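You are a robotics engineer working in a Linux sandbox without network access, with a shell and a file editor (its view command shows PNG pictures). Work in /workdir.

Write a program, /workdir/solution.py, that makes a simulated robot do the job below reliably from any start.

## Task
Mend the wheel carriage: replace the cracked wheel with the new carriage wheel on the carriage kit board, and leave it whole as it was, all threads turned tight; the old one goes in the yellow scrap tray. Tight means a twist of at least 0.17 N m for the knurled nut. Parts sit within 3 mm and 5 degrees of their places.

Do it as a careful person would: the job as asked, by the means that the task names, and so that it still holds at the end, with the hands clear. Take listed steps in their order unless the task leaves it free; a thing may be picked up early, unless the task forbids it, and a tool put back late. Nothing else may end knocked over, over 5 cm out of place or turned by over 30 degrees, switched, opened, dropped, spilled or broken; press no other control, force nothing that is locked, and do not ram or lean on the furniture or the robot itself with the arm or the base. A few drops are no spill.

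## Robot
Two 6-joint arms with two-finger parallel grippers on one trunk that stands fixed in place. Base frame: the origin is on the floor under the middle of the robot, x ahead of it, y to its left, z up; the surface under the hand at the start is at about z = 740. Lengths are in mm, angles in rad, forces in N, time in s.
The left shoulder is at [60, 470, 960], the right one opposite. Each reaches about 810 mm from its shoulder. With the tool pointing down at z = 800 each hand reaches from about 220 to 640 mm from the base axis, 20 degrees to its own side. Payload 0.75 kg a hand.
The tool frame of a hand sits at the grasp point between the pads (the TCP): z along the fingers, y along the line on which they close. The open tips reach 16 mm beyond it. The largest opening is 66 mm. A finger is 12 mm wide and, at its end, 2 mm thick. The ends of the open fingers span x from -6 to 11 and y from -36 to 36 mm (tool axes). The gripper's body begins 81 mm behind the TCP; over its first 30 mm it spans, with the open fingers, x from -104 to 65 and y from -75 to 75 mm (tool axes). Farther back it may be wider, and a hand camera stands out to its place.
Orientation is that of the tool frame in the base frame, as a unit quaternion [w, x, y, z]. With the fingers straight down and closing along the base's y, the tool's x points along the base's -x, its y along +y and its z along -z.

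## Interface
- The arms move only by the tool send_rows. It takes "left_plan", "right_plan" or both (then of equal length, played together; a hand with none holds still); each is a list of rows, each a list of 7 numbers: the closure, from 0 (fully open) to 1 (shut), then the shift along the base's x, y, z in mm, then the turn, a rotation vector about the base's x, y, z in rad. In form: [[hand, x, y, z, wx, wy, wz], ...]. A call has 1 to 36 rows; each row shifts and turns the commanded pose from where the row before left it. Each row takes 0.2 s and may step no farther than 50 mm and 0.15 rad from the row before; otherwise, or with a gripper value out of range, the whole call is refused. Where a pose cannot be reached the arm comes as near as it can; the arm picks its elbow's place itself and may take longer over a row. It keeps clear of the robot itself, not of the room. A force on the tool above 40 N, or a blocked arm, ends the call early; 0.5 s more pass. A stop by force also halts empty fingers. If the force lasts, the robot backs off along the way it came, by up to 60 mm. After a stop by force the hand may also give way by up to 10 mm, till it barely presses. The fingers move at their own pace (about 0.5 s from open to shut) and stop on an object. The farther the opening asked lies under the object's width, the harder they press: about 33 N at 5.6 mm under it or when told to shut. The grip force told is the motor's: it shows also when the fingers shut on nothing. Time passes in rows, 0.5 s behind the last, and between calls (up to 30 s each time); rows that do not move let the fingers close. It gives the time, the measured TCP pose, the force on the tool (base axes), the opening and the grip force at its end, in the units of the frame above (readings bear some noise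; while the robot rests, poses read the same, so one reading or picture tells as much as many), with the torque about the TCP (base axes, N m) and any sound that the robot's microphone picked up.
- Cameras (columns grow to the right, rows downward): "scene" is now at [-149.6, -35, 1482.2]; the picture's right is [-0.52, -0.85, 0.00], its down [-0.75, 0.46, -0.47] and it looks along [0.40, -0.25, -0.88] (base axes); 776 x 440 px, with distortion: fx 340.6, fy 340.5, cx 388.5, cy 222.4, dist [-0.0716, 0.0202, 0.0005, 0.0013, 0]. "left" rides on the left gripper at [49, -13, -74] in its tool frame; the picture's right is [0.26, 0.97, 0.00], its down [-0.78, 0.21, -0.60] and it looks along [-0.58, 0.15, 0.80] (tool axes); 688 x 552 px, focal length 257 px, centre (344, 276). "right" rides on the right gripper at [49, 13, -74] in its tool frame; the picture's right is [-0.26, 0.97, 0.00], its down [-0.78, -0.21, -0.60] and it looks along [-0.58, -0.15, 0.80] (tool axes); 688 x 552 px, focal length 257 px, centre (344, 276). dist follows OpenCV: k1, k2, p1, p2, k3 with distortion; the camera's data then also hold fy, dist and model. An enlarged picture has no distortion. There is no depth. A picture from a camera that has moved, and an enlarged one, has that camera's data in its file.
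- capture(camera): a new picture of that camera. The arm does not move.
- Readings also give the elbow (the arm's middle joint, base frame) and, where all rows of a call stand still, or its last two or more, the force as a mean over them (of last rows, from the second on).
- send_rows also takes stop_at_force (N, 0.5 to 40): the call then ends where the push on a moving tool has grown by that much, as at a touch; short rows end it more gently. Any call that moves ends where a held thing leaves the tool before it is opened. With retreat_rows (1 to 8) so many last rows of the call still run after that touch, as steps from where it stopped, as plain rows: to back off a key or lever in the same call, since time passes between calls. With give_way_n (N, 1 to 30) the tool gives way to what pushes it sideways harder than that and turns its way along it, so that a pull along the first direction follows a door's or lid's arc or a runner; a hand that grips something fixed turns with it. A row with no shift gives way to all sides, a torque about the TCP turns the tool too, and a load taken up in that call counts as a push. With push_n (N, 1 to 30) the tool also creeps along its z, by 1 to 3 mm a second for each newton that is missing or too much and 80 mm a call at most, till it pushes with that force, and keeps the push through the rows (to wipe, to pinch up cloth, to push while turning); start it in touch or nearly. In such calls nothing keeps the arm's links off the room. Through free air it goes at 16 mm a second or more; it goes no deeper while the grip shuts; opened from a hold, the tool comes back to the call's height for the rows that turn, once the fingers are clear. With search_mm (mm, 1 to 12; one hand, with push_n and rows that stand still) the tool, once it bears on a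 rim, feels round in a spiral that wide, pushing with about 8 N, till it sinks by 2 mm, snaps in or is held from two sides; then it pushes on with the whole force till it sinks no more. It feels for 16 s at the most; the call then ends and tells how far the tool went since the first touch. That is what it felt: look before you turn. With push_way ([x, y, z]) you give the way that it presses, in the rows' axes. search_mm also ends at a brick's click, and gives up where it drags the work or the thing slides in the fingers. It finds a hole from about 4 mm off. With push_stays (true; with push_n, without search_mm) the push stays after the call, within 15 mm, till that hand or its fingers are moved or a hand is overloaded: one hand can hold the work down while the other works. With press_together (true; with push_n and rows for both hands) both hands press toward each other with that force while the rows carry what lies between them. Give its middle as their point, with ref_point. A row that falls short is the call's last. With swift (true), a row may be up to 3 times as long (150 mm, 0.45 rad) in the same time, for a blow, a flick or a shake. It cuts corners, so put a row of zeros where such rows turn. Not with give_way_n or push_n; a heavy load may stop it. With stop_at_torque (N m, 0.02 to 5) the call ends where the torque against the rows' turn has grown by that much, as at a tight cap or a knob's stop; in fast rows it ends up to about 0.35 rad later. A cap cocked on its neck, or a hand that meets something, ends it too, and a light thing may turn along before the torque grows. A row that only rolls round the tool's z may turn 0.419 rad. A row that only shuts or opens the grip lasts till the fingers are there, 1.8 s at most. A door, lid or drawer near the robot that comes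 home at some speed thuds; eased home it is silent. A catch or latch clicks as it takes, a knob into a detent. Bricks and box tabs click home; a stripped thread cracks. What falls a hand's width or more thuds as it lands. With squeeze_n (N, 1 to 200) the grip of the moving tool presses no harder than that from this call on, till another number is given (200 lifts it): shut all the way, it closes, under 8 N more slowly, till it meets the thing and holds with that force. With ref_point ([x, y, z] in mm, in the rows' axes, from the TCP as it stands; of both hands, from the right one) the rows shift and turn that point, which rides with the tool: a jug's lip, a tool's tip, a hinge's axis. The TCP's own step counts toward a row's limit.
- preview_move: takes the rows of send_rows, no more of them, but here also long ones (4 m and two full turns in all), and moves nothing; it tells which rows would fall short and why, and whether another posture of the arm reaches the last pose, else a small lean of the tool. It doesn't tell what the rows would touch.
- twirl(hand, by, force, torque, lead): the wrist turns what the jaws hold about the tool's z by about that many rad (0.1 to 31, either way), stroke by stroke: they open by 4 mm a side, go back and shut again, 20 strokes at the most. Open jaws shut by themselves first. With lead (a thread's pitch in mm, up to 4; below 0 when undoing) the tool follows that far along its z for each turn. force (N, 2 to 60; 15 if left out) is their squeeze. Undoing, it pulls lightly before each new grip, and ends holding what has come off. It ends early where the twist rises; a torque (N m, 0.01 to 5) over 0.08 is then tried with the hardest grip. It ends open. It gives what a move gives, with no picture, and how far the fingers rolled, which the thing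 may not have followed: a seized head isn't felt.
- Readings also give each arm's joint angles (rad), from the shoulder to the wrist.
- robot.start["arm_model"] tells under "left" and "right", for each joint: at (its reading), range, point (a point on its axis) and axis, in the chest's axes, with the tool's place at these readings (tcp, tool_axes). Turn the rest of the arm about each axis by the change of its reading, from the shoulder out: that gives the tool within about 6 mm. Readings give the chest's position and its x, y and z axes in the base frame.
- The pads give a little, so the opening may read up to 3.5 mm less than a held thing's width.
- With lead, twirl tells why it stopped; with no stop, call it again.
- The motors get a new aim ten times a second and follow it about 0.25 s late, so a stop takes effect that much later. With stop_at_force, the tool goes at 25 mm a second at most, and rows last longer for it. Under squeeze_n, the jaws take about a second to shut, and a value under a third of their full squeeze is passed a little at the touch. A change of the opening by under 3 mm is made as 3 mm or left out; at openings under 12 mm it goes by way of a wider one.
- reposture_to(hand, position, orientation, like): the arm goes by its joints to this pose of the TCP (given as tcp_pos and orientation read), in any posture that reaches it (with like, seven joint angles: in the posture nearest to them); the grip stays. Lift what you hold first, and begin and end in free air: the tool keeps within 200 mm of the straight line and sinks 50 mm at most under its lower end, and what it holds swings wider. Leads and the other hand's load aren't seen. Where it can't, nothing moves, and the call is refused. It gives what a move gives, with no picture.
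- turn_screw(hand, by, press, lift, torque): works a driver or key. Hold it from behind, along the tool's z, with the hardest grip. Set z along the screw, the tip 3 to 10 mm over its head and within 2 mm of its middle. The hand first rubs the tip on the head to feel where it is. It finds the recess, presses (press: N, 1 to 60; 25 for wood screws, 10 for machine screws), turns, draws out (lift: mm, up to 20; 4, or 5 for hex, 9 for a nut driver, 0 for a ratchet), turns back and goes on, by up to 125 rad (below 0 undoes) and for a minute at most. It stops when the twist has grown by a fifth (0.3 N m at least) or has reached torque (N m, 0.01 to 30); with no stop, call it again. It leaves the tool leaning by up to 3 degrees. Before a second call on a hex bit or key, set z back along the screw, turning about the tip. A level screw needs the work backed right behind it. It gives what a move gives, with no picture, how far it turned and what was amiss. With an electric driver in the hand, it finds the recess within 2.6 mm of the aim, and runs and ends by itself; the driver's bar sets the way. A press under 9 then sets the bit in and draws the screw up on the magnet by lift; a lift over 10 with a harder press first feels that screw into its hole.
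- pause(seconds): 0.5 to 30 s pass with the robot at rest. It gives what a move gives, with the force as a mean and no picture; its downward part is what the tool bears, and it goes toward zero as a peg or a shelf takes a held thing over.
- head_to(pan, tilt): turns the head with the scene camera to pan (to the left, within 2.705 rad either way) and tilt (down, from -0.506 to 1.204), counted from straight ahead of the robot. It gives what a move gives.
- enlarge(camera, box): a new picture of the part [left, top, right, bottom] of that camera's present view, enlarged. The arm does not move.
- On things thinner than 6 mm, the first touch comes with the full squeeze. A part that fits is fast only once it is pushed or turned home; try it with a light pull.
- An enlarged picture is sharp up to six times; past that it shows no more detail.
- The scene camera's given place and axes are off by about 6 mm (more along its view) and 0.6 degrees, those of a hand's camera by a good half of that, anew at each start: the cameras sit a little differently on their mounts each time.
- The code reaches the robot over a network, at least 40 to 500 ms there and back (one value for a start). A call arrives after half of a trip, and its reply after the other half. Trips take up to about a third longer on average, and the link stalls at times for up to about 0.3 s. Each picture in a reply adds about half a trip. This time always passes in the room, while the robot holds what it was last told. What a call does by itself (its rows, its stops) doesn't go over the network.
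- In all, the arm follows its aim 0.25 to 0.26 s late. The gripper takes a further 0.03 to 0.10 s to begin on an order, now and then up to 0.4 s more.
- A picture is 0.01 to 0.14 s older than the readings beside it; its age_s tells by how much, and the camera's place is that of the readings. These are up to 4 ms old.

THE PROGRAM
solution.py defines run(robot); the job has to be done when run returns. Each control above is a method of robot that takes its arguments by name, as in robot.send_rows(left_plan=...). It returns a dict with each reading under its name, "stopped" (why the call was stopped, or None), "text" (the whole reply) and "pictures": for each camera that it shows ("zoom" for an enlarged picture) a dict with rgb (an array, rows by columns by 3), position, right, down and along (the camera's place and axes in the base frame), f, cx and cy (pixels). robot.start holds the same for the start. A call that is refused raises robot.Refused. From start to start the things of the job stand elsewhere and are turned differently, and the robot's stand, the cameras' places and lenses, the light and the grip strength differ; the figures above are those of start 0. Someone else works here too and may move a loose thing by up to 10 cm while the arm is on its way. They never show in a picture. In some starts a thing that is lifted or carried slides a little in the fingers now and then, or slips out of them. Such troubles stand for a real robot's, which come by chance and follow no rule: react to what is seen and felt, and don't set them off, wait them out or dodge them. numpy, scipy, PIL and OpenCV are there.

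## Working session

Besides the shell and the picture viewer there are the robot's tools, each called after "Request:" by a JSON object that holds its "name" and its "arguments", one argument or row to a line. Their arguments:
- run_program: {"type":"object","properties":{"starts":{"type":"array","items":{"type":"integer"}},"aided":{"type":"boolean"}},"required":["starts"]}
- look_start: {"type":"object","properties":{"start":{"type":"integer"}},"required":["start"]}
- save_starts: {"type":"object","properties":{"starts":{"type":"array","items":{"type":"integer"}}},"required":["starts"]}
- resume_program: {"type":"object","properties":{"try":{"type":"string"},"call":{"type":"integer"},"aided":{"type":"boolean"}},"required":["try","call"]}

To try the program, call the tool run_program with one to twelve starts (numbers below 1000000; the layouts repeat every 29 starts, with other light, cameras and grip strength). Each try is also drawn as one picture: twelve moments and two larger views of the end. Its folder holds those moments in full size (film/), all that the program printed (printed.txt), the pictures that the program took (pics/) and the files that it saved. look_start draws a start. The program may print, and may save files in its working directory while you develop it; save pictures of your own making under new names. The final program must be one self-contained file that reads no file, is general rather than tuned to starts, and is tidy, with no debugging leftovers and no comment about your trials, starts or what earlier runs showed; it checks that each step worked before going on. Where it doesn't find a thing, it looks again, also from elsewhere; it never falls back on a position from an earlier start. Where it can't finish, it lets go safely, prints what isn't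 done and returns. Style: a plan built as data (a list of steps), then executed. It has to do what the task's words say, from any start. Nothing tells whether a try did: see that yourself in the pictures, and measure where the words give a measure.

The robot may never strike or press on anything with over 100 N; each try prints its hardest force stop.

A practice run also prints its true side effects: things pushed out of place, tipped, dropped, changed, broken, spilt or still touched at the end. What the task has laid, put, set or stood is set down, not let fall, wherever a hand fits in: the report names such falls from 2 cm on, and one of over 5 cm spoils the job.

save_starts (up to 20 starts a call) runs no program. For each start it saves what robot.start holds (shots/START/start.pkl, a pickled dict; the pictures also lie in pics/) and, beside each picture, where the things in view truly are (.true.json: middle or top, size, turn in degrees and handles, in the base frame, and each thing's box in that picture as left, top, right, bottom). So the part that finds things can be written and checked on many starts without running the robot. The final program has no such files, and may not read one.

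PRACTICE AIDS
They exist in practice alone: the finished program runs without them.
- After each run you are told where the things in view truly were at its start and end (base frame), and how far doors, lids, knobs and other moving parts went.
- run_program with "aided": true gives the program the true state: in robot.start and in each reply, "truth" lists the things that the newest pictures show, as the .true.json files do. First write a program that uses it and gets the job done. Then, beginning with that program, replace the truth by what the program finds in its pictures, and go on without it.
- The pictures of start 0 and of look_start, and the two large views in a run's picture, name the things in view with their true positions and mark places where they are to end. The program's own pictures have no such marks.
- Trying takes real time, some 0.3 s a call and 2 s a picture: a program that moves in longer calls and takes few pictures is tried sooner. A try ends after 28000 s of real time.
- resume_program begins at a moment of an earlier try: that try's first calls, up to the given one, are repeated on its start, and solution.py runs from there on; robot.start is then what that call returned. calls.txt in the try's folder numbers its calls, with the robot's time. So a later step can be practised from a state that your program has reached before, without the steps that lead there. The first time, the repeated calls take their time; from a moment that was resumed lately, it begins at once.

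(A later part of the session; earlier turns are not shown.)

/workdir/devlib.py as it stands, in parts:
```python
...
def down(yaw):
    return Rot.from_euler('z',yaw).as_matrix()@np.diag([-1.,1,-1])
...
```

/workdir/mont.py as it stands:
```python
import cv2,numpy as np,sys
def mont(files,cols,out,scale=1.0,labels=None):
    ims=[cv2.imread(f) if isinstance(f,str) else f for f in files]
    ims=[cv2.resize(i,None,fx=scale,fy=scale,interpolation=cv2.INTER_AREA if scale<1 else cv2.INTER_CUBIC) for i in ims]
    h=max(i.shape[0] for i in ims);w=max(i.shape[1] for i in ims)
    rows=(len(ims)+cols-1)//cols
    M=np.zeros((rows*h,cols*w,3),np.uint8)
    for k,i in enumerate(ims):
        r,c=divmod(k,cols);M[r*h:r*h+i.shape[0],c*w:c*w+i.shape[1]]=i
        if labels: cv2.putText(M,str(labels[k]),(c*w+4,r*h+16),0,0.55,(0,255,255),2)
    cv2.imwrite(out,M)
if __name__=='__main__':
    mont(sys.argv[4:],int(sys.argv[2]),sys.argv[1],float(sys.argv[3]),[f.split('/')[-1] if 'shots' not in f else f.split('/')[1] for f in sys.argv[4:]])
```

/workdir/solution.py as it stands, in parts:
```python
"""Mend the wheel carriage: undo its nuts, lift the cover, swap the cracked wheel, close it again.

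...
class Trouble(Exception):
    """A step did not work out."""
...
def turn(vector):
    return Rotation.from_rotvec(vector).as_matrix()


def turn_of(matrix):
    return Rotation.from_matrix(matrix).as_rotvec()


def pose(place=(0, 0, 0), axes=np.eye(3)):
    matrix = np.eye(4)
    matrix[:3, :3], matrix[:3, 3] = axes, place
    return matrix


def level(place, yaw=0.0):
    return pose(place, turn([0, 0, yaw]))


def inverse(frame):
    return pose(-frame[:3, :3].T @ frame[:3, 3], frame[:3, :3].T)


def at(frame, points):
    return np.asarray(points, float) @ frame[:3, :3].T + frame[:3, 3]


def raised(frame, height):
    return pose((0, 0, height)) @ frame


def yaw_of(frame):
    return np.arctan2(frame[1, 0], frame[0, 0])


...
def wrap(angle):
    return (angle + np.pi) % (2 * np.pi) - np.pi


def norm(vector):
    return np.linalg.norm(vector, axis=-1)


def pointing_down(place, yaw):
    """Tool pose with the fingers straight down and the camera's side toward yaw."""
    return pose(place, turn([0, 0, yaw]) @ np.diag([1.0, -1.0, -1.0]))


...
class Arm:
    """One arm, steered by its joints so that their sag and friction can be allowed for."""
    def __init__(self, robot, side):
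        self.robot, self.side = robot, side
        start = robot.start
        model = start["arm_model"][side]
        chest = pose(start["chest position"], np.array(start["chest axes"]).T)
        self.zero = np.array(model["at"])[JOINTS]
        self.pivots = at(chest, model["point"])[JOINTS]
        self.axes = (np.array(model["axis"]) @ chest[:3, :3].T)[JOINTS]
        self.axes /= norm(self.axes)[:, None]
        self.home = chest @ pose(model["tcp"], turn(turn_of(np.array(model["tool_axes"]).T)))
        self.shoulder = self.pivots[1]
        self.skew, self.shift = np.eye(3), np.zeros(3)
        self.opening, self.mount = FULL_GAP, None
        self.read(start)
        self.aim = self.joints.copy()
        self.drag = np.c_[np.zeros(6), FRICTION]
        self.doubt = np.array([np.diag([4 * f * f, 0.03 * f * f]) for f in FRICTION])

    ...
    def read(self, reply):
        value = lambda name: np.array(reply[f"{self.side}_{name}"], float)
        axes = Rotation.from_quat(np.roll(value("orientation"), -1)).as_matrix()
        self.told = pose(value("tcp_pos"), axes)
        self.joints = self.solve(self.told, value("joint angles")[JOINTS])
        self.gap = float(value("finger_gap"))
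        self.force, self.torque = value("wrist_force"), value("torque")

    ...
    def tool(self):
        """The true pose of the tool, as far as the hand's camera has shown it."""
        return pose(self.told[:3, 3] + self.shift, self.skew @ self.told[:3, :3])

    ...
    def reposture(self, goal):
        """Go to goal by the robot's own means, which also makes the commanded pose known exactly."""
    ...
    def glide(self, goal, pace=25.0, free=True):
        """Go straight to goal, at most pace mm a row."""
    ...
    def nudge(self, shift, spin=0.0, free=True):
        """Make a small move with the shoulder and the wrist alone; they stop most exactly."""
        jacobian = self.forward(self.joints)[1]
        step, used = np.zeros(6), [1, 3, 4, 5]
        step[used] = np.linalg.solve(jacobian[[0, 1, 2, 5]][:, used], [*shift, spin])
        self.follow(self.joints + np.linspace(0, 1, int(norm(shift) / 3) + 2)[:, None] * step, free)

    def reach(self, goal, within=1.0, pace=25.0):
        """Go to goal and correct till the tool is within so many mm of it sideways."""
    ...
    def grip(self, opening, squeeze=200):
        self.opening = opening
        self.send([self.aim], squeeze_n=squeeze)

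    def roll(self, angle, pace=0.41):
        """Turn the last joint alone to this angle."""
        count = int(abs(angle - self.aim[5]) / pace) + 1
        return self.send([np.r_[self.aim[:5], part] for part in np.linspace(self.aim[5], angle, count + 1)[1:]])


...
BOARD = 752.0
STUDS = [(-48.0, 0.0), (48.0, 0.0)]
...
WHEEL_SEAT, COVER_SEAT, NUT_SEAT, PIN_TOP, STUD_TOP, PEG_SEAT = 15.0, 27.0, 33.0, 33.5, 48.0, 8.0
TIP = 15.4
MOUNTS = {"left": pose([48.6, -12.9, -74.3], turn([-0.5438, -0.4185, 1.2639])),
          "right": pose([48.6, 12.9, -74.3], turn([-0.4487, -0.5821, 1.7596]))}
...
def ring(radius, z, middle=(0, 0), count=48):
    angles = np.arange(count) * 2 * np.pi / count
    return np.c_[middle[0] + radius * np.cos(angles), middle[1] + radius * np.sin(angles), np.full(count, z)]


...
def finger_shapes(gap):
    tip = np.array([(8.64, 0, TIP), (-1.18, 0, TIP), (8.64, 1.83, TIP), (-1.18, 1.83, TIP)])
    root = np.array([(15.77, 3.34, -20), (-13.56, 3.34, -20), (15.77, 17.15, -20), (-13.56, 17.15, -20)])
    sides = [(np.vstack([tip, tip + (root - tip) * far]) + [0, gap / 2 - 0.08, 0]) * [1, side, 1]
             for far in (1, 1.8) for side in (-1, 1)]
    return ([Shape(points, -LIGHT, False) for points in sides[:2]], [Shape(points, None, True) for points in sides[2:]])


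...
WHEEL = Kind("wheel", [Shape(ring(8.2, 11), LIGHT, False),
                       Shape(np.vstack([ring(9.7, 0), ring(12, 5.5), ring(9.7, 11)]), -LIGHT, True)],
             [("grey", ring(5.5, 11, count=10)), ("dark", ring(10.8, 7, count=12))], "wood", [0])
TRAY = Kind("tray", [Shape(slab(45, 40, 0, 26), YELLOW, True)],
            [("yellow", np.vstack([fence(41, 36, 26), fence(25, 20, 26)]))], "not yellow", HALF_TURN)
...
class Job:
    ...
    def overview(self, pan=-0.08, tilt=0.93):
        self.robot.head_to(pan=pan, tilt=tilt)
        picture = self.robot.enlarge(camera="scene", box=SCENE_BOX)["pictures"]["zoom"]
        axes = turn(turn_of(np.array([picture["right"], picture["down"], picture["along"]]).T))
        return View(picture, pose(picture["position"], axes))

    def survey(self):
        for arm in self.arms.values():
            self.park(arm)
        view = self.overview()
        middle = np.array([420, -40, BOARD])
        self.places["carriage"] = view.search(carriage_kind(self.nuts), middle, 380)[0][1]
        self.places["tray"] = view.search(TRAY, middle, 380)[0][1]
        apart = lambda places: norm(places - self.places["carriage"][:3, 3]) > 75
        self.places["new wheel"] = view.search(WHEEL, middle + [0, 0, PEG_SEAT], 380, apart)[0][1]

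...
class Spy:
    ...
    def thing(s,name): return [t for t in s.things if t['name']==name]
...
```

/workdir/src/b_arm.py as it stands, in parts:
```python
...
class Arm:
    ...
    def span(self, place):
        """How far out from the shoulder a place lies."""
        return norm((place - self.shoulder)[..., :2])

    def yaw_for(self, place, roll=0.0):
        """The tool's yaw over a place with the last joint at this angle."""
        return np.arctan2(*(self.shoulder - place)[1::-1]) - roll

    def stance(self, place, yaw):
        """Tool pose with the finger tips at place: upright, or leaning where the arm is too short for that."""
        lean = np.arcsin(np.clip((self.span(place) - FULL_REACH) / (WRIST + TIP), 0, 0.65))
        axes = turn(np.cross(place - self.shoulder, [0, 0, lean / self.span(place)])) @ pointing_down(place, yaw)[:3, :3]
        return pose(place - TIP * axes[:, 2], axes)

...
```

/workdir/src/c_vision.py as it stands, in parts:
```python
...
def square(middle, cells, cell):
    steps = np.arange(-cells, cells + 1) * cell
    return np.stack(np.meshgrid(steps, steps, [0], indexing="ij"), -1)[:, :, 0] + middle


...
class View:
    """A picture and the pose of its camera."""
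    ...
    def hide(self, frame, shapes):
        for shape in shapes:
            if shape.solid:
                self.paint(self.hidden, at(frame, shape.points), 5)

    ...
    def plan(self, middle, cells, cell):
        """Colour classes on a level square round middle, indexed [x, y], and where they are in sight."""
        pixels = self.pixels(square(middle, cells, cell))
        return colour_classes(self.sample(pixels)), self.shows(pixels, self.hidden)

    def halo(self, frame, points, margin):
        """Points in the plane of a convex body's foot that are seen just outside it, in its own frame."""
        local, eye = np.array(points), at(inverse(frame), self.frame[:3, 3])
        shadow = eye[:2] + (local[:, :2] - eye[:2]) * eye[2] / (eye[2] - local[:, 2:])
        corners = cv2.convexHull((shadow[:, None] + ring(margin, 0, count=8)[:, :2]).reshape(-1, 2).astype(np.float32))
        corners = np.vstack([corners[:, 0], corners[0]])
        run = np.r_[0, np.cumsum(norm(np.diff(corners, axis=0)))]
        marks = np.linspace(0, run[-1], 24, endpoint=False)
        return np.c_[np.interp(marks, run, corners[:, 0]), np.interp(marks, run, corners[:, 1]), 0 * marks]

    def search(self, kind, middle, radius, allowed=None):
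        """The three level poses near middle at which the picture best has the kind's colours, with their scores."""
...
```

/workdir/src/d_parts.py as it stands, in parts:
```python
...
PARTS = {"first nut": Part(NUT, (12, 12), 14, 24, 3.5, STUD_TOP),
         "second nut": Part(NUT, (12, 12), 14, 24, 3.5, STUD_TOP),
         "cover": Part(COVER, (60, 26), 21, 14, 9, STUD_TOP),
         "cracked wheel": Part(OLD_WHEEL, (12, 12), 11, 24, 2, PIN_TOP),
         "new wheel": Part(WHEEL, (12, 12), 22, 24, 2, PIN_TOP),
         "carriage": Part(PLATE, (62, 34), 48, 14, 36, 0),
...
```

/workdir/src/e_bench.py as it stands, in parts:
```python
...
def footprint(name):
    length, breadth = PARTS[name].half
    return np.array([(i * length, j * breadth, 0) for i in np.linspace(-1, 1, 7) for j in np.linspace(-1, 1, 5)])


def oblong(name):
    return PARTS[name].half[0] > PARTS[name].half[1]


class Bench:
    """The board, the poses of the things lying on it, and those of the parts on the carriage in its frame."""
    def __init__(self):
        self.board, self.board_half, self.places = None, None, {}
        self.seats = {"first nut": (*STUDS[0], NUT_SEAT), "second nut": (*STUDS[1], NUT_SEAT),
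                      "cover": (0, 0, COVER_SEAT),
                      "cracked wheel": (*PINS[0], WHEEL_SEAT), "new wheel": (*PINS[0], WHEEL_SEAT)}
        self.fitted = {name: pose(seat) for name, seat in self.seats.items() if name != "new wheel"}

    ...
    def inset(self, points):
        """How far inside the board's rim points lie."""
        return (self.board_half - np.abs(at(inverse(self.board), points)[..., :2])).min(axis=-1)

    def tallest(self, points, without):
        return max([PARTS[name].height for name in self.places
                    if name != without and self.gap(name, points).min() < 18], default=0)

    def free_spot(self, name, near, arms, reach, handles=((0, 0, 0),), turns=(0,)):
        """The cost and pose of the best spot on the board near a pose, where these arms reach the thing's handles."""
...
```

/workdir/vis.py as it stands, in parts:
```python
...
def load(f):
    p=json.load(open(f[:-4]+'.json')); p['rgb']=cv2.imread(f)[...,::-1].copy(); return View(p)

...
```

```bash
cd /workdir && cat > src/f_hands.py <<'EOF'


# ---------------------------------------------------------------- looking, taking and putting

HAND_BOX, SCENE_BOX = [124, 30, 564, 383], [218, 125, 558, 318]
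LOOSE = (20, 20, 10, 0.08, 0.08, 0.3)
LYING = (8, 8, 3, 0.015, 0.015, 0.2)
HELD = (4, 4, 4, 0.03, 0.03, 0.1)


def flat(frame):
    return level(frame[:3, 3], yaw_of(frame))


class Hands:
    """The robot at the bench: one arm works at a time, the other is parked."""

    def __init__(self, robot):
        self.robot, self.bench = robot, Bench()
        self.arms = [Arm(robot, side) for side in ("left", "right")]
        self.arm, self.held, self.grasp = None, None, None

    def place(self, name):
        return self.arm.tool @ self.grasp if name == self.held else self.bench.place(name)

    def on_carriage(self, name):
        """Where a part is in the frame of the carriage."""
        return at(inverse(self.bench.places["carriage"]), self.place(name)[:3, 3])

    def nearest(self, name):
        return min(self.arms, key=lambda arm: arm.span(self.place(name)[:3, 3]))

    def park(self, arm):
        if arm.tool[2, 3] < BOARD + 115:
            arm.glide(raised(arm.tool, BOARD + 125 - arm.tool[2, 3]))
        arm.reposture(pointing_down([250, np.sign(arm.shoulder[1]) * 400, 1000], np.pi))

    def use(self, arm):
        if self.arm not in (None, arm):
            self.park(self.arm)
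        self.arm = arm
        if arm.mount is None:
            self.calibrate()

    def overview(self, pan=-0.08, tilt=0.93):
        self.robot.head_to(pan=pan, tilt=tilt)
        picture = self.robot.enlarge(camera="scene", box=SCENE_BOX)["pictures"]["zoom"]
        axes = turn(turn_of(np.array([picture["right"], picture["down"], picture["along"]]).T))
        return View(picture, pose(picture["position"], axes))

    def survey(self):
        for arm in self.arms:
            self.park(arm)
        view, bench = self.overview(), self.bench
        bench.board, bench.board_half = view.wooden_rectangle(np.array([420, -40, BOARD]))
        middle = bench.board[:3, 3]
        bench.places["carriage"] = view.search(bench.kind("carriage"), middle, 350)[0][1]
        bench.places["tray"] = view.search(TRAY, middle, 350)[0][1]
        apart = lambda places: (bench.gap("carriage", places) > 15) & (bench.inset(places) > 10)
        bench.places["new wheel"] = view.search(WHEEL, middle + [0, 0, PEG_SEAT], 350, apart)[0][1]

    def look(self):
        arm = self.arm
        picture = self.robot.enlarge(camera=arm.side, box=HAND_BOX)["pictures"]["zoom"]
        edges, bodies = finger_shapes(arm.gap)
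        if arm.mount is None:
            view = View(picture, MOUNTS[arm.side])
            fits = [view.fit(pose(shift), edges, (5, 5, 5, 0.002, 0.002, 0.002), 6)
                    for shift in [(0, 0, 0), (0, 4, 0), (0, -4, 0), (-3, 0, 5), (3, 0, -5)]]
            arm.mount = inverse(max(fits, key=lambda fit: fit.score).frame) @ MOUNTS[arm.side]
        view = View(picture, arm.tool @ arm.mount)
        view.hide(arm.tool, bodies)
        return view

    def look_over(self, place):
        """A picture from above a place, with the camera on the shoulder's side."""
        arm = self.arm
        spot = arm.shoulder + (place - arm.shoulder) * min(arm.span(place) + 15, 565) / arm.span(place)
        goal = pointing_down([*spot[:2], BOARD + 125], arm.yaw_for(place))
        self.travel(goal)
        return self.look()

    def pick_out(self, view, name, spread):
        """The best sighting of a thing within a hand's width of where it was."""
        kind, place = self.bench.kind(name), self.bench.places[name]
        score, guess = view.search(kind, place[:3, 3], 105)[0]
        turns = (0, np.pi) if oblong(name) else (0,)
        fits = [view.fit(guess @ level((0, 0, z), yaw), kind.shapes, spread, 6) for yaw in turns for z in (-spread[2] / 2, spread[2] / 2)]
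        best = max(fits, key=lambda fit: fit.score)
        self.robot.say('pick', name, '%.2f' % score, np.array([f.score for f in fits]), best.edges, best.frame[:3, 3], 'moved', (best.frame - place)[:3, 3], 'yaw %.1f' % np.degrees(yaw_of(best.frame)))
        if score < 0.3 or best.score < 0.5:
            raise Trouble(f"the {name} is not where it was")
        return best.frame

    def calibrate(self):
        """Correct the arm's readings by the carriage, which stands level on the board."""
        arm = self.arm
        for _ in range(2):
            frame = self.pick_out(self.look_over(self.place("carriage")[:3, 3]), "carriage", LOOSE)
            tilt, tcp = turn(np.cross(frame[:3, 2], [0, 0, 1])), arm.tool[:3, 3]
            frame = pose(tcp - tilt @ tcp, tilt) @ frame
            arm.skew = tilt @ arm.skew
            arm.shift[2] += BOARD - frame[2, 3]
            self.bench.places["carriage"] = level([*frame[:2, 3], BOARD], yaw_of(frame))

    def find(self, name):
        """Look for a thing from above."""
        view = self.look_over(self.place(name)[:3, 3])
        name = "carriage" if name in self.bench.fitted else name
        self.bench.places[name] = flat(self.pick_out(view, name, LYING))

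    def see(self, name=None):
        """Measure from nearby how the held thing sits in the fingers, and where another is."""
        view, bench, notes = self.look(), self.bench, []

        def measure(name, guess, spread, without=None):
            shapes = bench.kind(name, without).shapes
            fit = view.fit(guess, shapes, spread, 4)
            notes.extend([name, '%.2f/%d' % (fit.score, fit.edges), (fit.frame - guess)[:3, 3], np.degrees(turn_of(fit.frame[:3, :3] @ guess[:3, :3].T)).round(1)])
            if fit.score < 0.45:
                self.robot.say('see FAILED', *notes)
                raise Trouble(f"the {name} is not where it should be")
            view.hide(fit.frame, shapes)
            return fit.frame

        if self.held:
            self.grasp = inverse(self.arm.tool) @ measure(self.held, self.place(self.held), HELD)
        if name in bench.fitted:
            part = measure(name, flat(bench.place(name)), LYING)
            bench.places["carriage"] = measure("carriage", flat(bench.places["carriage"]), LYING, name)
            bench.fitted[name] = inverse(bench.places["carriage"]) @ part
            notes += ['local', bench.fitted[name][:3, 3]]
        elif name:
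            bench.places[name] = measure(name, flat(bench.places[name]), LYING)
            if self.held: notes += ['local', self.on_carriage(self.held)]
        self.robot.say('see', *notes)

    def travel(self, goal):
        """Go over what stands on the way, to goal or as far above it as that takes."""
        arm, below = self.arm, TIP + (PARTS[self.held].tips if self.held else 0)
        if self.held and oblong(self.held):
            swept = np.linspace(*(at(tool @ self.grasp, footprint(self.held)) for tool in (arm.tool, goal)), 20)
        else:
            swept = np.linspace(arm.tool[:3, 3], goal[:3, 3], 20)[:, None] + ring(15, 0, count=8)
        height = BOARD + self.bench.tallest(swept, self.held) + 8 + below
        if arm.tool[2, 3] < height - 3:
            arm.glide(raised(arm.tool, height - arm.tool[2, 3]))
        arm.glide(raised(goal, max(0, height - goal[2, 3])))

    def grip_pose(self, name, roll=0.0):
        """The tool's pose for gripping a thing; a round one is gripped with the last joint at roll."""
        arm, place = self.arm, self.place(name)
        yaw = arm.yaw_for(place[:3, 3], roll)
        if oblong(name):
            yaw += wrap(2 * (yaw_of(place) - yaw)) / 2
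        return arm.stance(at(place, [0, 0, PARTS[name].tips]), yaw)

    def close_in(self, name, roll=0.0):
        """Bring the open fingers round a thing."""
        arm = self.arm
        arm.opening = PARTS[name].width + 11
        self.find(name)
        above = lambda: raised(self.grip_pose(name, roll), 22)
        self.travel(above())
        arm.reach(above(), 2.0)
        self.see(name)
        if norm((above() - arm.tool)[:2, 3]) > 2:
            arm.reach(above(), 1.5)
        arm.reach(self.grip_pose(name, roll), 1.2, pace=8)
        self.centre_on(name)

    def centre_on(self, name):
        self.see(name)
        miss = (self.grip_pose(name) - self.arm.tool)[:3, 3]
        if norm(miss) > 1.2:
            self.arm.nudge(miss)

    def pinch(self, name, squeeze=200):
        place = self.place(name)
        self.grasp = inverse(self.arm.tool) @ place
        self.grasp[1, 3] = 0
        self.arm.grip(0, squeeze)
        self.robot.say('pinch', name, self.arm.gap, self.grasp[:3, 3])
        if not -4 < self.arm.gap - PARTS[name].width < 2:
            raise Trouble(f"the fingers did not close on the {name}")
        self.held = name
        self.bench.fitted.pop(name, None)

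    def release(self):
        """Open the fingers and note where the thing stays."""
        name, bench = self.held, self.bench
        if name in bench.seats and norm((self.on_carriage(name) - bench.seats[name])[:2]) < 4:
            bench.fitted[name] = inverse(bench.places["carriage"]) @ self.place(name)
            bench.places.pop(name, None)
        else:
            bench.places[name] = flat(self.place(name))
        self.held = None
        self.arm.grip(PARTS[name].width + 11)

    def lift(self):
        """Lift the held thing off its post or off the board."""
        height = self.place(self.held)[2, 3] - BOARD
        self.arm.nudge(np.array([0, 0, PARTS[self.held].post + 6 - height if height > 6 else 10]), free=False)
        self.see()

    def take(self, name, roll=0.0):
        self.close_in(name, roll)
        self.pinch(name)
        self.lift()

    def hand_for(self, place):
        """The tool's pose that brings the held thing to place."""
        if oblong(self.held):
            return place @ inverse(self.grasp)
        axes = self.arm.stance(place[:3, 3], self.arm.yaw_for(place[:3, 3]))[:3, :3]
        return pose(place[:3, 3] - axes @ self.grasp[:3, 3], axes)

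    def put(self, place):
        """Set the held thing down."""
        arm, name = self.arm, self.held
        self.travel(raised(self.hand_for(place), 8))
        self.see()
        arm.reach(raised(self.hand_for(place), 7), 2.5)
        arm.nudge(np.array([0, 0, place[2, 3] - self.place(name)[2, 3] - 2]), free=False)
        self.robot.say('put', name, (self.place(name) - place)[:3, 3], arm.force)
        self.release()
        self.bench.places[name][2, 3] = place[2, 3]
        arm.nudge(np.array([0, 0, 20.0]))
        self.see(name)
EOF
cat > src/g_job.py <<'EOF'


# ---------------------------------------------------------------- the job

STROKE, NUT_FREE = 2.85, 39.0
HANDLES = [(*stud, 0) for stud in STUDS]


class Job(Hands):
    def draw_near(self):
        """Choose the arm for the work and move the carriage to where it reaches both nuts with ease."""
        bench = self.bench
        self.use(self.nearest("carriage"))
        self.home = bench.places["carriage"]
        able = [arm for arm in self.arms if arm is self.arm or arm.span(self.home[:3, 3]) < FULL_REACH]
        spots = {arm: bench.free_spot("carriage", self.home, [arm], EASY_REACH, HANDLES) for arm in able}
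        self.worker = min(able, key=lambda arm: spots[arm][0] + 50 * (arm is not self.nearest("new wheel")))
        self.use(self.worker)
        self.robot.say('worker', self.worker.side, spots[self.worker][0], self.home[:3, 3], spots[self.worker][1][:3, 3])
        if spots[self.worker][0] > 15:
            self.take("carriage")
            self.put(spots[self.worker][1])

    def set_aside(self):
        name, aside = self.held, pose((0, np.sign(self.arm.shoulder[1]) * 60, 0))
        turns = (0, -0.4, 0.4, -0.8, 0.8) if oblong(name) else (0,)
        self.put(self.bench.free_spot(name, aside @ self.place(name), [self.arm], EASY_REACH + 10, turns=turns)[1])

    def take_off_nut(self, name):
        arm = self.worker
        self.use(arm)
        self.close_in(name, STROKE)
        for stroke in range(14):
            height = self.on_carriage(name)[2]
            self.pinch(name, 15 if stroke else 200)
            arm.roll(-STROKE)
            if height > NUT_FREE - 1.2:
                arm.nudge(np.array([0, 0, 5.0]), free=False)
                self.see("carriage")
                if self.on_carriage(name)[2] > NUT_FREE + 2:
                    break
            self.release()
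            arm.roll(STROKE)
            self.centre_on(name)
        else:
            raise Trouble(f"the {name} does not come off")
        arm.grip(0)
        self.lift()
        self.set_aside()

    def take_off_cover(self):
        self.use(self.worker)
        self.take("cover")
        self.set_aside()


PLAN = [("survey the board", Job.survey),
        ("bring the carriage within reach", Job.draw_near),
        ("take off the first nut", Job.take_off_nut, "first nut"),
        ("take off the second nut", Job.take_off_nut, "second nut"),
        ("take off the cover", Job.take_off_cover)]
EOF
python3 - <<'EOF'
s=open('/workdir/src/c_vision.py').read()
s=s.replace('''    def halo(self''','''    def wooden_rectangle(self, middle):
        """The pose and half sizes of the largest stretch of wood at the level of middle."""
        classes, shown = self.plan(middle, 150, 3.0)
        wood = cv2.morphologyEx(((classes["wood"] > 0.5) & shown).astype(np.uint8), cv2.MORPH_OPEN, np.ones((5, 5)))
        count, labels, sizes, _ = cv2.connectedComponentsWithStats(wood, connectivity=4)
        if count < 2:
            raise Trouble("the board is not in sight")
        points = square(middle, 150, 3.0)[labels == 1 + np.argmax(sizes[1:, cv2.CC_STAT_AREA])]
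        centre, size, angle = cv2.minAreaRect(points[:, :2].astype(np.float32))
        return level([*centre, middle[2]], np.radians(angle)), np.array(size) / 2

    def halo(self''')
open('/workdir/src/c_vision.py','w').write(s)
EOF
cat > dev.py <<'EOF'


import pickle, time, base64, traceback
np.set_printoptions(precision=2,suppress=True,linewidth=220)
class Spy:
    def __init__(s,robot,n=0):
        s._r=robot; s.start=robot.start; s.Refused=robot.Refused; s.log=[]; s.n=n; s.last=robot.start; s.things=[]; s.f=open('dev.txt','w'); s.note(robot.start); s.job=None
    def note(s,r):
        if 'truth' in r: s.things=r['truth']
    def tr(s,*names): return ' '.join('%s%s y%s t%s'%(t['name'][-9:],[int(x) for x in t['centre']],t.get('yaw'),t.get('tilt')) for t in s.things if 'centre' in t and any(n in t['name'] for n in names))
    def say(s,*a):
        print(s.n,'t%.0f'%s.last['time_s'],*a,file=s.f,flush=True)
    def __getattr__(s,name):
        def call(**k):
            if name=='enlarge' and s.job: s.keep('look%03d'%(s.n+1))
            r=getattr(s._r,name)(**k); s.n+=1; s.note(r)
            if 'left_tcp_pos' in r: s.last=r
            e={a:b for a,b in r.items() if a!='pictures'}; e.update(call=name,n=s.n,args=k); s.log.append(e)
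            keys=('time_s','left_','right_','left joints','right joints','chest','head')
            x=' | '.join(l for l in r['text'].split('\n') if l.strip() and not l.startswith(keys))
            if x and name not in('enlarge','capture'): s.say('   TXT',name,x[:400])
            return r
        return call
    def keep(s,tag):
        j=s.job; idx=lambda v:('ARM',j.arms.index(v)) if isinstance(v,Arm) else v
        st={'n':s.n,'job':{k:idx(v) for k,v in vars(j).items() if k not in('robot','arms','bench')},'bench':vars(j.bench),'arms':[{k:v for k,v in vars(a).items() if k!='robot'} for a in j.arms]}
        s.__dict__.setdefault('states',{})[tag]=pickle.dumps(st)
    def save(s): pickle.dump(s.log,open('log.pkl','wb')); pickle.dump(s.__dict__.get('states',{}),open('states.pkl','wb'))
def revive(blob,robot):
    st=pickle.loads(blob); j=object.__new__(Job); j.robot=robot; j.bench=Bench(); vars(j.bench).update(st['bench']); j.arms=[]
    for d in st['arms']:
        a=object.__new__(Arm); vars(a).update(d); a.robot=robot; j.arms.append(a)
    for k,v in st['job'].items(): setattr(j,k,j.arms[v[1]] if isinstance(v,tuple) and v[:1]==('ARM',) else v)
    return j,st['n']
STATE=None; FIRST=0; LAST=99
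def extra(job): pass
def run(robot):
    robot=Spy(robot)
    if STATE: job,robot.n=revive(base64.b64decode(STATE),robot)
    else: job=Job(robot)
    robot.job=job
    try:
        for i,(title,action,*args) in list(enumerate(PLAN))[FIRST:LAST]:
            robot.keep('step%d'%i); robot.say('=== step',i,title); action(job,*args)
        robot.keep('end'); robot.say('=== end'); extra(job)
    except Exception: robot.say('EXC',traceback.format_exc()[-700:]); print('EXC',traceback.format_exc()[-200:])
    finally: robot.save()
EOF
cat > mk.py <<'EOF'
# python3 mk.py [extra.py] [run tag [first [last]]]
import sys,glob,pickle,base64
a=sys.argv[1:]; s=''.join(open(f).read() for f in sorted(glob.glob('src/*.py')))+open('dev.py').read()
while a and a[0].endswith('.py'): s+=open(a.pop(0)).read()
if a:
    d=glob.glob('runs/'+a[0]+'*')[0]; b=pickle.load(open(d+'/states.pkl','rb'))[a[1]]
    first=int(a[2]) if len(a)>2 else int(a[1][4:]); s+='\nSTATE=%r; FIRST=%d; LAST=%d\n'%(base64.b64encode(b),first,int(a[3]) if len(a)>3 else 99); print(d,'resume at call',pickle.loads(b)['n'])
open('solution.py','w').write(s); compile(s,'s','exec')
EOF
cat > e9.py <<'EOF'
def extra(job):
    a=job.arm; C=job.bench.places['carriage']; a.opening=35
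    job.look_over(C[:3,3]); job.robot.say(job.robot.tr('plate','wheel'))
    for roll,h in((0,45),(1.5,45),(-1.5,45),(2.8,45)):
        p=at(C,[0,-19,h]); a.reach(a.stance(p,a.yaw_for(p,roll)),2); job.look()
EOF
python3 mk.py e9.py
```

```text
(no output)
```

Request:
{"name": "run_program", "arguments": {
  "starts": [0,13,16,19],
  "aided": true
}}

```text
start 0: the program ran to its end; ended at 394 s after 186 calls; force stops 0; side effects: none; picture: runs/016_start0/film.png
truly, at the start (base frame, mm): carriage plate middle [438.0, -22.0, 776.0], turned -51.0 degrees; carriage wheel middle [378.0, -207.0, 766.0], turned -88.0 degrees; carriage cover middle [438.0, -22.0, 789.0], turned -51.0 degrees; knurled nut middle [408.0, 16.0, 792.0], turned -51.0 degrees; knurled nut middle [468.0, -59.0, 792.0], turned -51.0 degrees; cracked wheel middle [423.0, -34.0, 772.0], turned -51.0 degrees; yellow scrap tray top [368.0, -298.0, 756.0], turned -124.0 degrees; scrap tray middle [368.0, -298.0, 765.0], turned -124.0 degrees; carriage kit board middle [412.0, -65.0, 752.0], turned -88.0 degrees
truly, at the end (base frame, mm): carriage plate middle [405.0, -43.0, 776.0], turned -52.0 degrees; carriage wheel middle [407.0, -17.0, 772.0], turned -52.0 degrees; carriage wheel middle [432.0, -48.0, 772.0], turned -52.0 degrees; carriage wheel middle [378.0, -207.0, 766.0], turned -88.0 degrees; carriage cover middle [464.0, -236.0, 762.0], turned -29.0 degrees; knurled nut middle [352.0, -89.0, 759.0], turned -101.0 degrees; knurled nut middle [445.0, -158.0, 759.0], turned -104.0 degrees; cracked wheel middle [391.0, -55.0, 772.0], turned -52.0 degrees; yellow scrap tray top [368.0, -298.0, 756.0], turned -124.0 degrees; carriage kit board middle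 [412.0, -65.0, 752.0], turned -88.0 degrees; scrap tray middle [368.0, -298.0, 765.0], turned -124.0 degrees; leaflet middle [725.0, 0.0, 873.0], turned -90.0 degrees

start 13: the program ran to its end; ended at 77 s after 43 calls; force stops 0; side effects: none; picture: runs/016_start13/film.png
truly, at the start (base frame, mm): carriage plate middle [473.0, 60.0, 776.0], turned -48.0 degrees; carriage wheel middle [473.0, 87.0, 772.0], turned -48.0 degrees; carriage wheel middle [500.0, 57.0, 772.0], turned -48.0 degrees; carriage wheel middle [383.0, -189.0, 766.0], turned -94.0 degrees; carriage cover middle [473.0, 60.0, 789.0], turned -48.0 degrees; knurled nut middle [441.0, 95.0, 792.0], turned -48.0 degrees; knurled nut middle [505.0, 24.0, 792.0], turned -48.0 degrees; cracked wheel middle [459.0, 47.0, 772.0], turned -48.0 degrees; yellow scrap tray top [327.0, -69.0, 756.0], turned 147.0 degrees; scrap tray middle [327.0, -69.0, 765.0], turned 147.0 degrees; carriage kit board middle [433.0, -52.0, 752.0], turned -94.0 degrees
truly, at the end (base frame, mm): carriage plate middle [425.0, 101.0, 776.0], turned -52.0 degrees; carriage wheel middle [427.0, 128.0, 772.0], turned -52.0 degrees; carriage wheel middle [451.0, 97.0, 772.0], turned -52.0 degrees; carriage wheel middle [383.0, -189.0, 766.0], turned -94.0 degrees; carriage cover middle [425.0, 101.0, 789.0], turned -52.0 degrees; knurled nut middle [395.0, 139.0, 792.0], turned -61.0 degrees; knurled nut middle [454.0, 64.0, 792.0], turned -52.0 degrees; cracked wheel middle [410.0, 90.0, 772.0], turned -52.0 degrees; yellow scrap tray top [327.0, -69.0, 756.0], turned 147.0 degrees; carriage kit board middle [433.0, -52.0, 752.0], turned -94.0 degrees; scrap tray middle [327.0, -69.0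, 765.0], turned 147.0 degrees; turntable kit board middle [675.0, 180.0, 522.0], turned 180.0 degrees; leaflet middle [765.0, -39.0, 873.0], turned -103.0 degrees
EXC  {self.side} arm was stopped: {reply['stopped']}")
<run_path>.Trouble: the left arm was stopped: stopped in row 8 (left hand): the held thing left the tool; the commanded pose is now the measured one

start 16: the program ran to its end; ended at 313 s after 162 calls; force stops 0; side effects: none; picture: runs/016_start16/film.png
truly, at the start (base frame, mm): carriage plate middle [335.0, -125.0, 776.0], turned -80.0 degrees; carriage wheel middle [349.0, -102.0, 772.0], turned -80.0 degrees; carriage wheel middle [356.0, -141.0, 772.0], turned -80.0 degrees; carriage wheel middle [369.0, -252.0, 766.0], turned -89.0 degrees; carriage cover middle [335.0, -125.0, 789.0], turned -80.0 degrees; knurled nut middle [327.0, -78.0, 792.0], turned -80.0 degrees; knurled nut middle [343.0, -172.0, 792.0], turned -80.0 degrees; cracked wheel middle [316.0, -128.0, 772.0], turned -80.0 degrees; yellow scrap tray top [482.0, -238.0, 756.0], turned 64.0 degrees; carriage kit board middle [406.0, -111.0, 752.0], turned -89.0 degrees; scrap tray middle [482.0, -238.0, 765.0], turned 64.0 degrees; leaflet middle [701.0, 57.0, 873.0], turned -82.0 degrees; microfibre cloth middle [605.0, -609.0, 762.0], its own corners [[598.0, -582.0, 741.0], [566.0, -686.0, 741.0], [697.0, -631.0, 741.0], [665.0, -501.0, 741.0]], 21% lying open
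truly, at the end (base frame, mm): carriage plate middle [333.0, -124.0, 776.0], turned -80.0 degrees; carriage wheel middle [347.0, -102.0, 772.0], turned -80.0 degrees; carriage wheel middle [354.0, -141.0, 772.0], turned -80.0 degrees; carriage wheel middle [369.0, -252.0, 766.0], turned -89.0 degrees; carriage cover middle [364.0, -337.0, 762.0], turned -80.0 degrees; knurled nut middle [422.0, -131.0, 759.0], turned -147.0 degrees; knurled nut middle [302.0, -263.0, 759.0], turned -134.0 degrees; cracked wheel middle [315.0, -128.0, 772.0], turned -80.0 degrees; yellow scrap tray top [482.0, -238.0, 756.0], turned 64.0 degrees; carriage kit board middle [406.0, -111.0, 752.0], turned -89.0 degrees; scrap tray middle [482.0, -238.0, 765.0], turned 64.0 degrees; leaflet middle [701.0, 57.0, 873.0], turned -82.0 degrees

start 19: the program ran to its end; ended at 405 s after 190 calls; force stops 0; side effects: none; picture: runs/016_start19/film.png
truly, at the start (base frame, mm): carriage plate middle [465.0, -57.0, 776.0], turned -105.0 degrees; carriage wheel middle [458.0, -222.0, 766.0], turned -86.0 degrees; carriage cover middle [465.0, -57.0, 789.0], turned -105.0 degrees; knurled nut middle [477.0, -10.0, 792.0], turned -105.0 degrees; knurled nut middle [453.0, -103.0, 792.0], turned -105.0 degrees; cracked wheel middle [446.0, -52.0, 772.0], turned -105.0 degrees; yellow scrap tray top [476.0, -292.0, 756.0], turned -84.0 degrees; scrap tray middle [476.0, -292.0, 765.0], turned -84.0 degrees; carriage kit board middle [489.0, -79.0, 752.0], turned -86.0 degrees
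truly, at the end (base frame, mm): carriage plate middle [410.0, -107.0, 776.0], turned -99.0 degrees; carriage wheel middle [431.0, -90.0, 772.0], turned -99.0 degrees; carriage wheel middle [424.0, -130.0, 772.0], turned -99.0 degrees; carriage cover middle [537.0, -210.0, 762.0], turned -77.0 degrees; knurled nut middle [497.0, -118.0, 759.0], turned -162.0 degrees; knurled nut middle [377.0, -215.0, 759.0], turned -152.0 degrees; cracked wheel middle [391.0, -104.0, 772.0], turned -99.0 degrees; yellow scrap tray top [476.0, -292.0, 756.0], turned -84.0 degrees; carriage kit board middle [489.0, -79.0, 752.0], turned -86.0 degrees; scrap tray middle [476.0, -292.0, 765.0], turned -84.0 degrees; leaflet middle [824.0, -16.0, 873.0], turned -83.0 degrees
```

```bash
cd /workdir; cut -c1-230 runs/016_start0/dev.txt | sed 's/first nut/n1/g; s/second nut/n2/g; s/carriage/C/g'; tail -12 runs/016_start13/dev.txt | cut -c1-250
```

```text
0 t0 === step 0 survey the board
4 t6 === step 1 bring the C within reach
6 t12 pick C 0.63 [0.91 0.91 0.99 0.99] 350 [436.31 -21.84 751.36] moved [ 5.4  -2.39 -0.64] yaw -44.9
8 t14 pick C 0.69 [0.88 0.88 0.96 0.96] 357 [437.53 -21.66 752.1 ] moved [ 0.95 -0.84  0.1 ] yaw -44.9
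8 t14 worker right 38.41874542459709 [436.56 -21.98 752.  ] [406.56 -45.98 752.  ]
10 t17 pick C 0.60 [0.89 0.89 0.98 0.98] 325 [435.52 -22.38 752.08] moved [-1.05 -0.4   0.08] yaw -44.9
13 t24 see C 0.89/416 [ 3.47 -0.43  0.14] [-0.9 -0.1  0. ]
16 t29 see C 0.84/420 [-0.48 -0.73 -0.08] [-1.   0.1 -0. ]
17 t31 pinch C 13.2 [ 0.5   0.   51.74]
19 t33 see C 0.83/397 [-0.14 -0.13 -0.1 ] [ 0.2 -0.1 -0.1]
22 t38 see C 0.83/397 [ 0.02  0.16 -0.01] [ 0.2 -0.  -0. ]
25 t45 put C [ 0.06 -0.16  1.42] [ 0.   1.5 -6.1]
28 t49 see C 0.94/451 [ 1.02 -0.64  0.2 ] [-1.1 -0.5  0.1]
28 t49 === step 2 take off the n1
30 t54 pick C 0.93 [0.89 0.9  0.98 0.99] 426 [410.07 -43.22 752.43] moved [2.42 3.56 0.23] yaw -44.7
34 t67 see n1 0.93/79 [ 0.43  2.04 -0.17] [ 0.  -0.  -3.1] C 1.00/304 [ 0.4   1.8  -0.23] [-0.5  0.  -0.1] local [-47.96  -0.08  33.34]
39 t75 see n1 0.91/86 [ 0.18 -0.25  0.07] [-0.1 -0.  -0. ] C 0.96/291 [-0.09 -0.44 -0.17] [-0.6  0.3 -0.1] local [-47.98   0.03  33.46]
40 t77 pinch n1 22.7 [-0.81  0.   19.36]
44 t85 see n1 0.86/84 [-0.21  0.66 -0.07] [ 0.  -0.   1.3] C 0.98/302 [1.05 1.33 0.16] [-0.5  0.2  0.3] local [-47.99   0.02  34.23]
45 t88 pinch n1 23.2 [ 0.76  0.   18.12]
49 t96 see n1 0.93/88 [ 0.02  0.1  -0.18] [ 0.1 -0.1 -2.3] C 0.97/287 [-0.08 -0.21 -0.16] [-0.4  0.2  0.3] local [-48.01   0.03  35.24]
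51 t100 pinch n1 23.5 [-0.21  0.   18.71]
55 t109 see n1 0.93/85 [-0.82 -0.7  -0.7 ] [ 0.1 -0.1 -1.5] C 0.97/274 [-0.74 -1.29 -0.29] [-0.6  0.3  0.5] local [-47.96  -0.2   36.  ]
57 t113 pinch n1 23.5 [-1.    0.   20.12]
61 t122 see n1 0.91/86 [-0.32  0.53  0.51] [ 0.  0. -1.] C 0.99/294 [-0.53  0.8   0.7 ] [-0.7  0.4 -0.3] local [-47.97  -0.12  36.69]
63 t126 pinch n1 23.2 [ 1.7   0.   18.86]
67 t134 see n1 0.85/82 [-0.53 -0.   -0.67] [ 0.  -0.1  0.8] C 1.00/303 [ 0.56  0.9  -0.27] [-0.6  0.5 -0.3] local [-47.92  -0.06  37.6 ]
69 t138 pinch n1 23.2 [ 0.25  0.   19.96]
73 t147 see n1 0.90/85 [-1.76 -1.32 -0.21] [ 0.1 -0.  -0.3] C 0.99/293 [-0.07 -0.53  0.23] [-0.7  0.3 -0.2] local [-47.92  -0.41  38.1 ]
75 t151 pinch n1 23.2 [-0.1   0.   19.77]
78 t157 see n1 0.96/66 [-0.41 -0.55  0.09] [-0.1  0.1  0.3] C 0.98/335 [0.48 0.72 0.4 ] [-0.5  0.3 -1.1] local [-48.2    0.92  45.9 ]
81 t160 see n1 0.96/66 [-0.07 -0.05 -0.1 ] [-0.1  0.  -0. ]
83 t169 see n1 0.80/56 [-0.58 -0.56  1.42] [ 0.3 -0.5 -0.2]
86 t176 put n1 [1.55 2.25 2.33] [-3.1 -3.2  1.8]
89 t180 see n1 0.98/83 [0.8  0.21 1.24] [-0.  -0.1 -0.7]
89 t180 === step 3 take off the n2
92 t186 pick C 0.72 [0.68 0.68 0.98 0.98] 430 [402.94 -50.05 752.76] moved [-8.11 -9.89 -0.04] yaw -45.8
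95 t197 see n2 0.98/82 [0.14 3.67 0.12] [-0.1  0.   0.6] C 1.00/351 [-0.2   2.94 -1.08] [-0.6  0.1  0.2] local [47.91  0.26 33.92]
100 t205 see n2 0.85/82 [-0.05  0.29 -0.09] [ 0.  -0.   2.5] C 0.96/323 [-0.28  0.05 -0.12] [-0.8  0.3  0. ] local [47.9   0.39 33.96]
101 t207 pinch n2 22.7 [ 0.4   0.   18.88]
105 t215 see n2 0.90/86 [-0.2   0.57 -0.32] [ 0.  -0.   0.4] C 0.97/322 [-0.11  0.32  0.1 ] [-0.7  0.2  0.8] local [47.94  0.11 34.41]
106 t217 pinch n2 23.5 [-0.04  0.   19.5 ]
110 t226 see n2 0.97/91 [-1.1   0.49 -0.08] [ 0.  -0.   0.2] C 0.97/312 [-0.49  0.19  0.18] [-0.8  0.4 -0.1] local [47.95 -0.14 34.93]
112 t230 pinch n2 23.5 [ 0.02  0.   18.88]
116 t238 see n2 0.89/87 [-1.61 -0.49  0.07] [ 0.1 -0.1  3.9] C 0.96/309 [ 0.71 -0.64 -0.47] [-0.9  0.3  0.1] local [47.91  0.29 36.42]
118 t242 pinch n2 23.2 [ 0.25  0.   18.81]
122 t251 see n2 0.96/90 [-0.42 -0.03  0.14] [ 0.  -0.   1.3] C 0.98/306 [0.4  0.12 0.43] [-0.9  0.3  0.4] local [47.97  0.04 36.91]
124 t255 pinch n2 23.2 [-0.04  0.   17.77]
128 t264 see n2 0.83/80 [-2.03 -0.49 -1.28] [ 0.1 -0.   0.4] C 0.97/301 [-0.51 -0.32  0.11] [-1.   0.4 -0.1] local [48.01  0.43 38.24]
130 t268 pinch n2 23.2 [-0.42  0.   18.65]
133 t273 see n2 0.89/62 [-0.34 -0.04 -1.04] [ 0.3 -0.2  0.1] C 1.00/303 [ 0.16  0.33 -0.02] [-0.6  0.1 -1. ] local [47.72 -0.49 38.33]
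136 t279 see n2 0.89/83 [ 0.78 -0.3   0.02] [ 0.1 -0.1  2.6] C 0.97/304 [-0.08 -0.83 -0.43] [-0.9  0.2  0.4] local [48.05 -0.05 38.66]
138 t283 pinch n2 23.8 [ 0.11  0.   18.66]
141 t289 see n2 0.90/66 [0.42 0.05 0.61] [0.1 0.1 0.1] C 1.00/295 [0.52 0.72 0.24] [-0.5  0.2 -0.2] local [48.79  0.99 44.04]
144 t293 see n2 0.88/61 [-0.06  0.01 -0.11] [ 0.  -0.   0.1]
146 t301 see n2 0.96/67 [-0.34 -0.14  0.63] [ 0.1 -0.2 -0.3]
148 t306 put n2 [0.38 0.32 1.44] [-2.7 -1.8  0.8]
151 t310 see n2 1.00/86 [ 0.65 -0.34  0.87] [0.  0.1 0.7]
151 t310 === step 4 take off the cover
154 t316 pick C 0.88 [0.89 0.89 1.   0.99] 350 [406.73 -45.26 752.13] moved [3.65 1.91 0.42] yaw -45.5
157 t323 see cover 0.98/242 [-0.02  0.9   0.08] [-0.6 -0.4  0.1] C 0.99/68 [ 0.34  0.29 -0.01] [-0.   0.  -0.1] local [-0.69  0.17 27.09]
161 t330 see cover 0.98/246 [0.07 0.58 0.04] [-0.8 -0.4  0.1] C 0.98/64 [ 0.27  0.26 -0.01] [-0.   0.   0.1] local [-1.06  0.25 27.14]
162 t332 pinch cover 13.2 [-0.1   0.   23.82]
164 t335 see cover 0.98/226 [-0.08 -0.02 -0.13] [0.1 0.  0. ]
167 t342 see cover 0.99/229 [ 0.02  0.01 -0.15] [ 0.4 -0.1  0. ]
169 t347 put cover [-0.15  1.68  0.17] [ 1.9  0.6 -1.1]
172 t351 see cover 0.99/256 [-0.29 -0.24  0.28] [-0.4 -0.1 -0.1]
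172 t351 === end
175 t360 age plate[405, -43, 776] y-52.0 t0 age wheel[407, -17, 772] y-52.0 t0 age wheel[432, -48, 772] y-52.0 t0 age wheel[378, -207, 766] y-88.0 t0 ked wheel[391, -55, 772] y-52.0 t0
43 t77 EXC ob,*args)
                                                           ~~~~~~^^^^^^^^^^^
  File "solution.py", line 836, in take_off_nut
    arm.roll(-STROKE)
    ~~~~~~~~^^^^^^^^^
  File "solution.py", line 242, in roll
    return self.send([np.r_[self.aim[:5], part] for part in np.linspace(self.aim[5], angle, count + 1)[1:]])
           ~~~~~~~~~^^^^^^^^^^^^^^^^^^^^^^^^^^^^^^^^^^^^^^^^^^^^^^^^^^^^^^^^^^^^^^^^^^^^^^^^^^^^^^^^^^^^^^^^
  File "solution.py", line 166, in send
    raise Trouble(f"the {self.side} arm was stopped: {reply['stopped']}")
<run_path>.Trouble: the left arm was stopped: stopped in row 8 (left hand): the held thing left the tool; the commanded pose is now the measured one
```

```bash
cd /workdir && head -19 runs/016_start13/dev.txt | cut -c1-250; python3 - <<'EOF'
import pickle
L=pickle.load(open('/workdir/runs/016_start13/log.pkl','rb'))
for e in L[-3:]:
    print(e['n'],e['call'],{k:v for k,v in e.items() if k.startswith('left_') and k!='left_elbow'})
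print(L[-1]['text'][:400])
EOF
ls runs/016_start13/pics | tail -4; ls runs/016_start13/film
```

```text
0 t0 === step 0 survey the board
4 t6 === step 1 bring the carriage within reach
6 t11 pick carriage 0.82 [0.87 0.87 0.94 0.94] 481 [474.74  54.78 751.64] moved [  0.18 -14.27  -0.36] yaw -46.6
8 t14 pick carriage 0.85 [0.88 0.88 0.95 0.95] 453 [470.88  54.5  752.54] moved [-0.76 -0.46  0.54] yaw -46.6
8 t14 worker left 80.72174428244226 [470.72  54.32 752.  ] [410.72 108.32 752.  ]
10 t16 pick carriage 0.63 [0.87 0.87 0.93 0.93] 363 [470.96  54.17 752.01] moved [ 0.23 -0.15  0.01] yaw -46.6
13 t21 see carriage 0.86/377 [-0.46  0.16 -0.39] [-0.3  0.  -0. ]
16 t26 see carriage 0.82/402 [0.09 0.22 0.14] [-0.4  0.1 -0. ]
18 t30 pinch carriage 13.3 [-1.28  0.   49.97]
20 t32 see carriage 0.81/375 [ 0.29 -0.51 -0.05] [-0.3 -0.2  0.1]
23 t37 see carriage 0.81/370 [ 0.44 -0.55  0.1 ] [-0.8 -0.6  0.1]
25 t42 put carriage [-0.55  0.96  0.79] [-1.1  2.1 -6.7]
28 t46 see carriage 0.88/409 [ 0.32 -0.57  0.2 ] [-0.3  0.1  0.1]
28 t46 === step 2 take off the first nut
30 t49 pick carriage 0.75 [0.83 0.83 0.92 0.92] 344 [411.23 108.22 752.51] moved [ 0.74 -0.5   0.3 ] yaw -46.6
33 t60 see first nut 0.96/78 [-0.35  2.05 -0.37] [-0.1 -0.1 -0.3] carriage 0.97/359 [-0.38  1.6   0.14] [-0.7 -0.1 -0.1] local [-48.    -0.02  32.95]
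35 t63 see first nut 0.92/86 [ 0.35 -0.59  0.01] [-0.1 -0.1 -3.9] carriage 0.96/310 [ 0.3  -0.72  0.05] [-0.9 -0.1 -0.1] local [-47.98  -0.01  33.03]
36 t64 pinch first nut 22.9 [ 0.22  0.   19.6 ]
40 t70 see first nut 0.88/80 [-0.51  0.36 -0.51] [-0.1 -0.1 -1.5] carriage 0.91/278 [-0.43 -0.22  0.06] [-0.7 -0.3 -0.7] local [-48.45   0.25  32.57]
41 send_rows {'left_tcp_pos': [378.9, 144.7, 803.1], 'left_orientation': [-0.008, 0.844, -0.536, 0.015], 'left_wrist_force': [1.8, -1.8, -1.0], 'left_torque': [0.09, 0.01, 0.0], 'left_finger_gap': 34.8, 'left_grip_force': 0.0, 'left_joint angles': [0.806, 0.562, 0.0, 1.649, -0.03, 0.906, 2.834]}
42 send_rows {'left_tcp_pos': [377.9, 145.6, 803.2], 'left_orientation': [-0.009, 0.845, -0.535, 0.011], 'left_wrist_force': [0.5, 0.3, 1.2], 'left_mean force': [0.4, -0.36, -0.53], 'left_torque': [0.08, 0.04, -0.03], 'left_finger_gap': 23.2, 'left_grip_force': 12.8, 'left_joint angles': [0.805, 0.562, 0.0, 1.649, -0.028, 0.913, 2.834]}
43 send_rows {'left_tcp_pos': [379.9, 147.6, 803.2], 'left_orientation': [0.013, 0.488, 0.873, 0.008], 'left_wrist_force': [-0.5, 0.4, -0.7], 'left_torque': [0.06, 0.0, 0.04], 'left_finger_gap': 0.0, 'left_grip_force': 5.4, 'left_joint angles': [0.799, 0.562, 0.0, 1.651, -0.03, 0.911, -0.202]}
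time_s: 77.0
left_tcp_pos: [379.9, 147.6, 803.2]
left_orientation: [0.013, 0.488, 0.873, 0.008]
left_wrist_force: [-0.5, 0.4, -0.7]
left_torque: [0.06, 0.0, 0.04]
left_finger_gap: 0.0
left_grip_force: 5.4
left_joint angles: [0.799, 0.562, 0.0, 1.651, -0.03, 0.911, -0.202]
left_elbow: [205.9, 318.9, 1181.8]
right_tcp_pos: [248.2, -400.7, 996.6]
right_orientation: [-0.006, 0.0, 1.0, -0.003]
right_wr
044_zoom.json
044_zoom.png
051_zoom.json
051_zoom.png
00_0s.png
01_5s.png
02_11s.png
03_24s.png
04_29s.png
05_37s.png
06_43s.png
07_49s.png
08_58s.png
09_70s.png
10_77s.png
11_77s.png
```

```bash
cd /workdir && ls runs/016_start13/pics | grep zoom.png | tr '\n' ' '; cd runs/016_start13; python3 ../../mont.py ../../v/a.png 2 0.75 pics/044_zoom.png pics/051_zoom.png film/09_70s.png film/11_77s.png; tail -9 calls.txt; grep -n "TXT" dev.txt
```

```text
005_zoom.png 008_zoom.png 010_zoom.png 013_zoom.png 016_zoom.png 020_zoom.png 025_zoom.png 029_zoom.png 035_zoom.png 038_zoom.png 042_zoom.png 044_zoom.png 051_zoom.png 35 62.9 s enlarge
36 64.3 s send_rows
37 65.4 s send_rows
38 66.8 s send_rows
39 70.4 s send_rows
40 70.7 s enlarge
41 72.7 s send_rows
42 74.4 s send_rows
43 77.0 s send_rows
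21:43 t77    TXT send_rows stopped in row 8 (left hand): the held thing left the tool; the commanded pose is now the measured one
```

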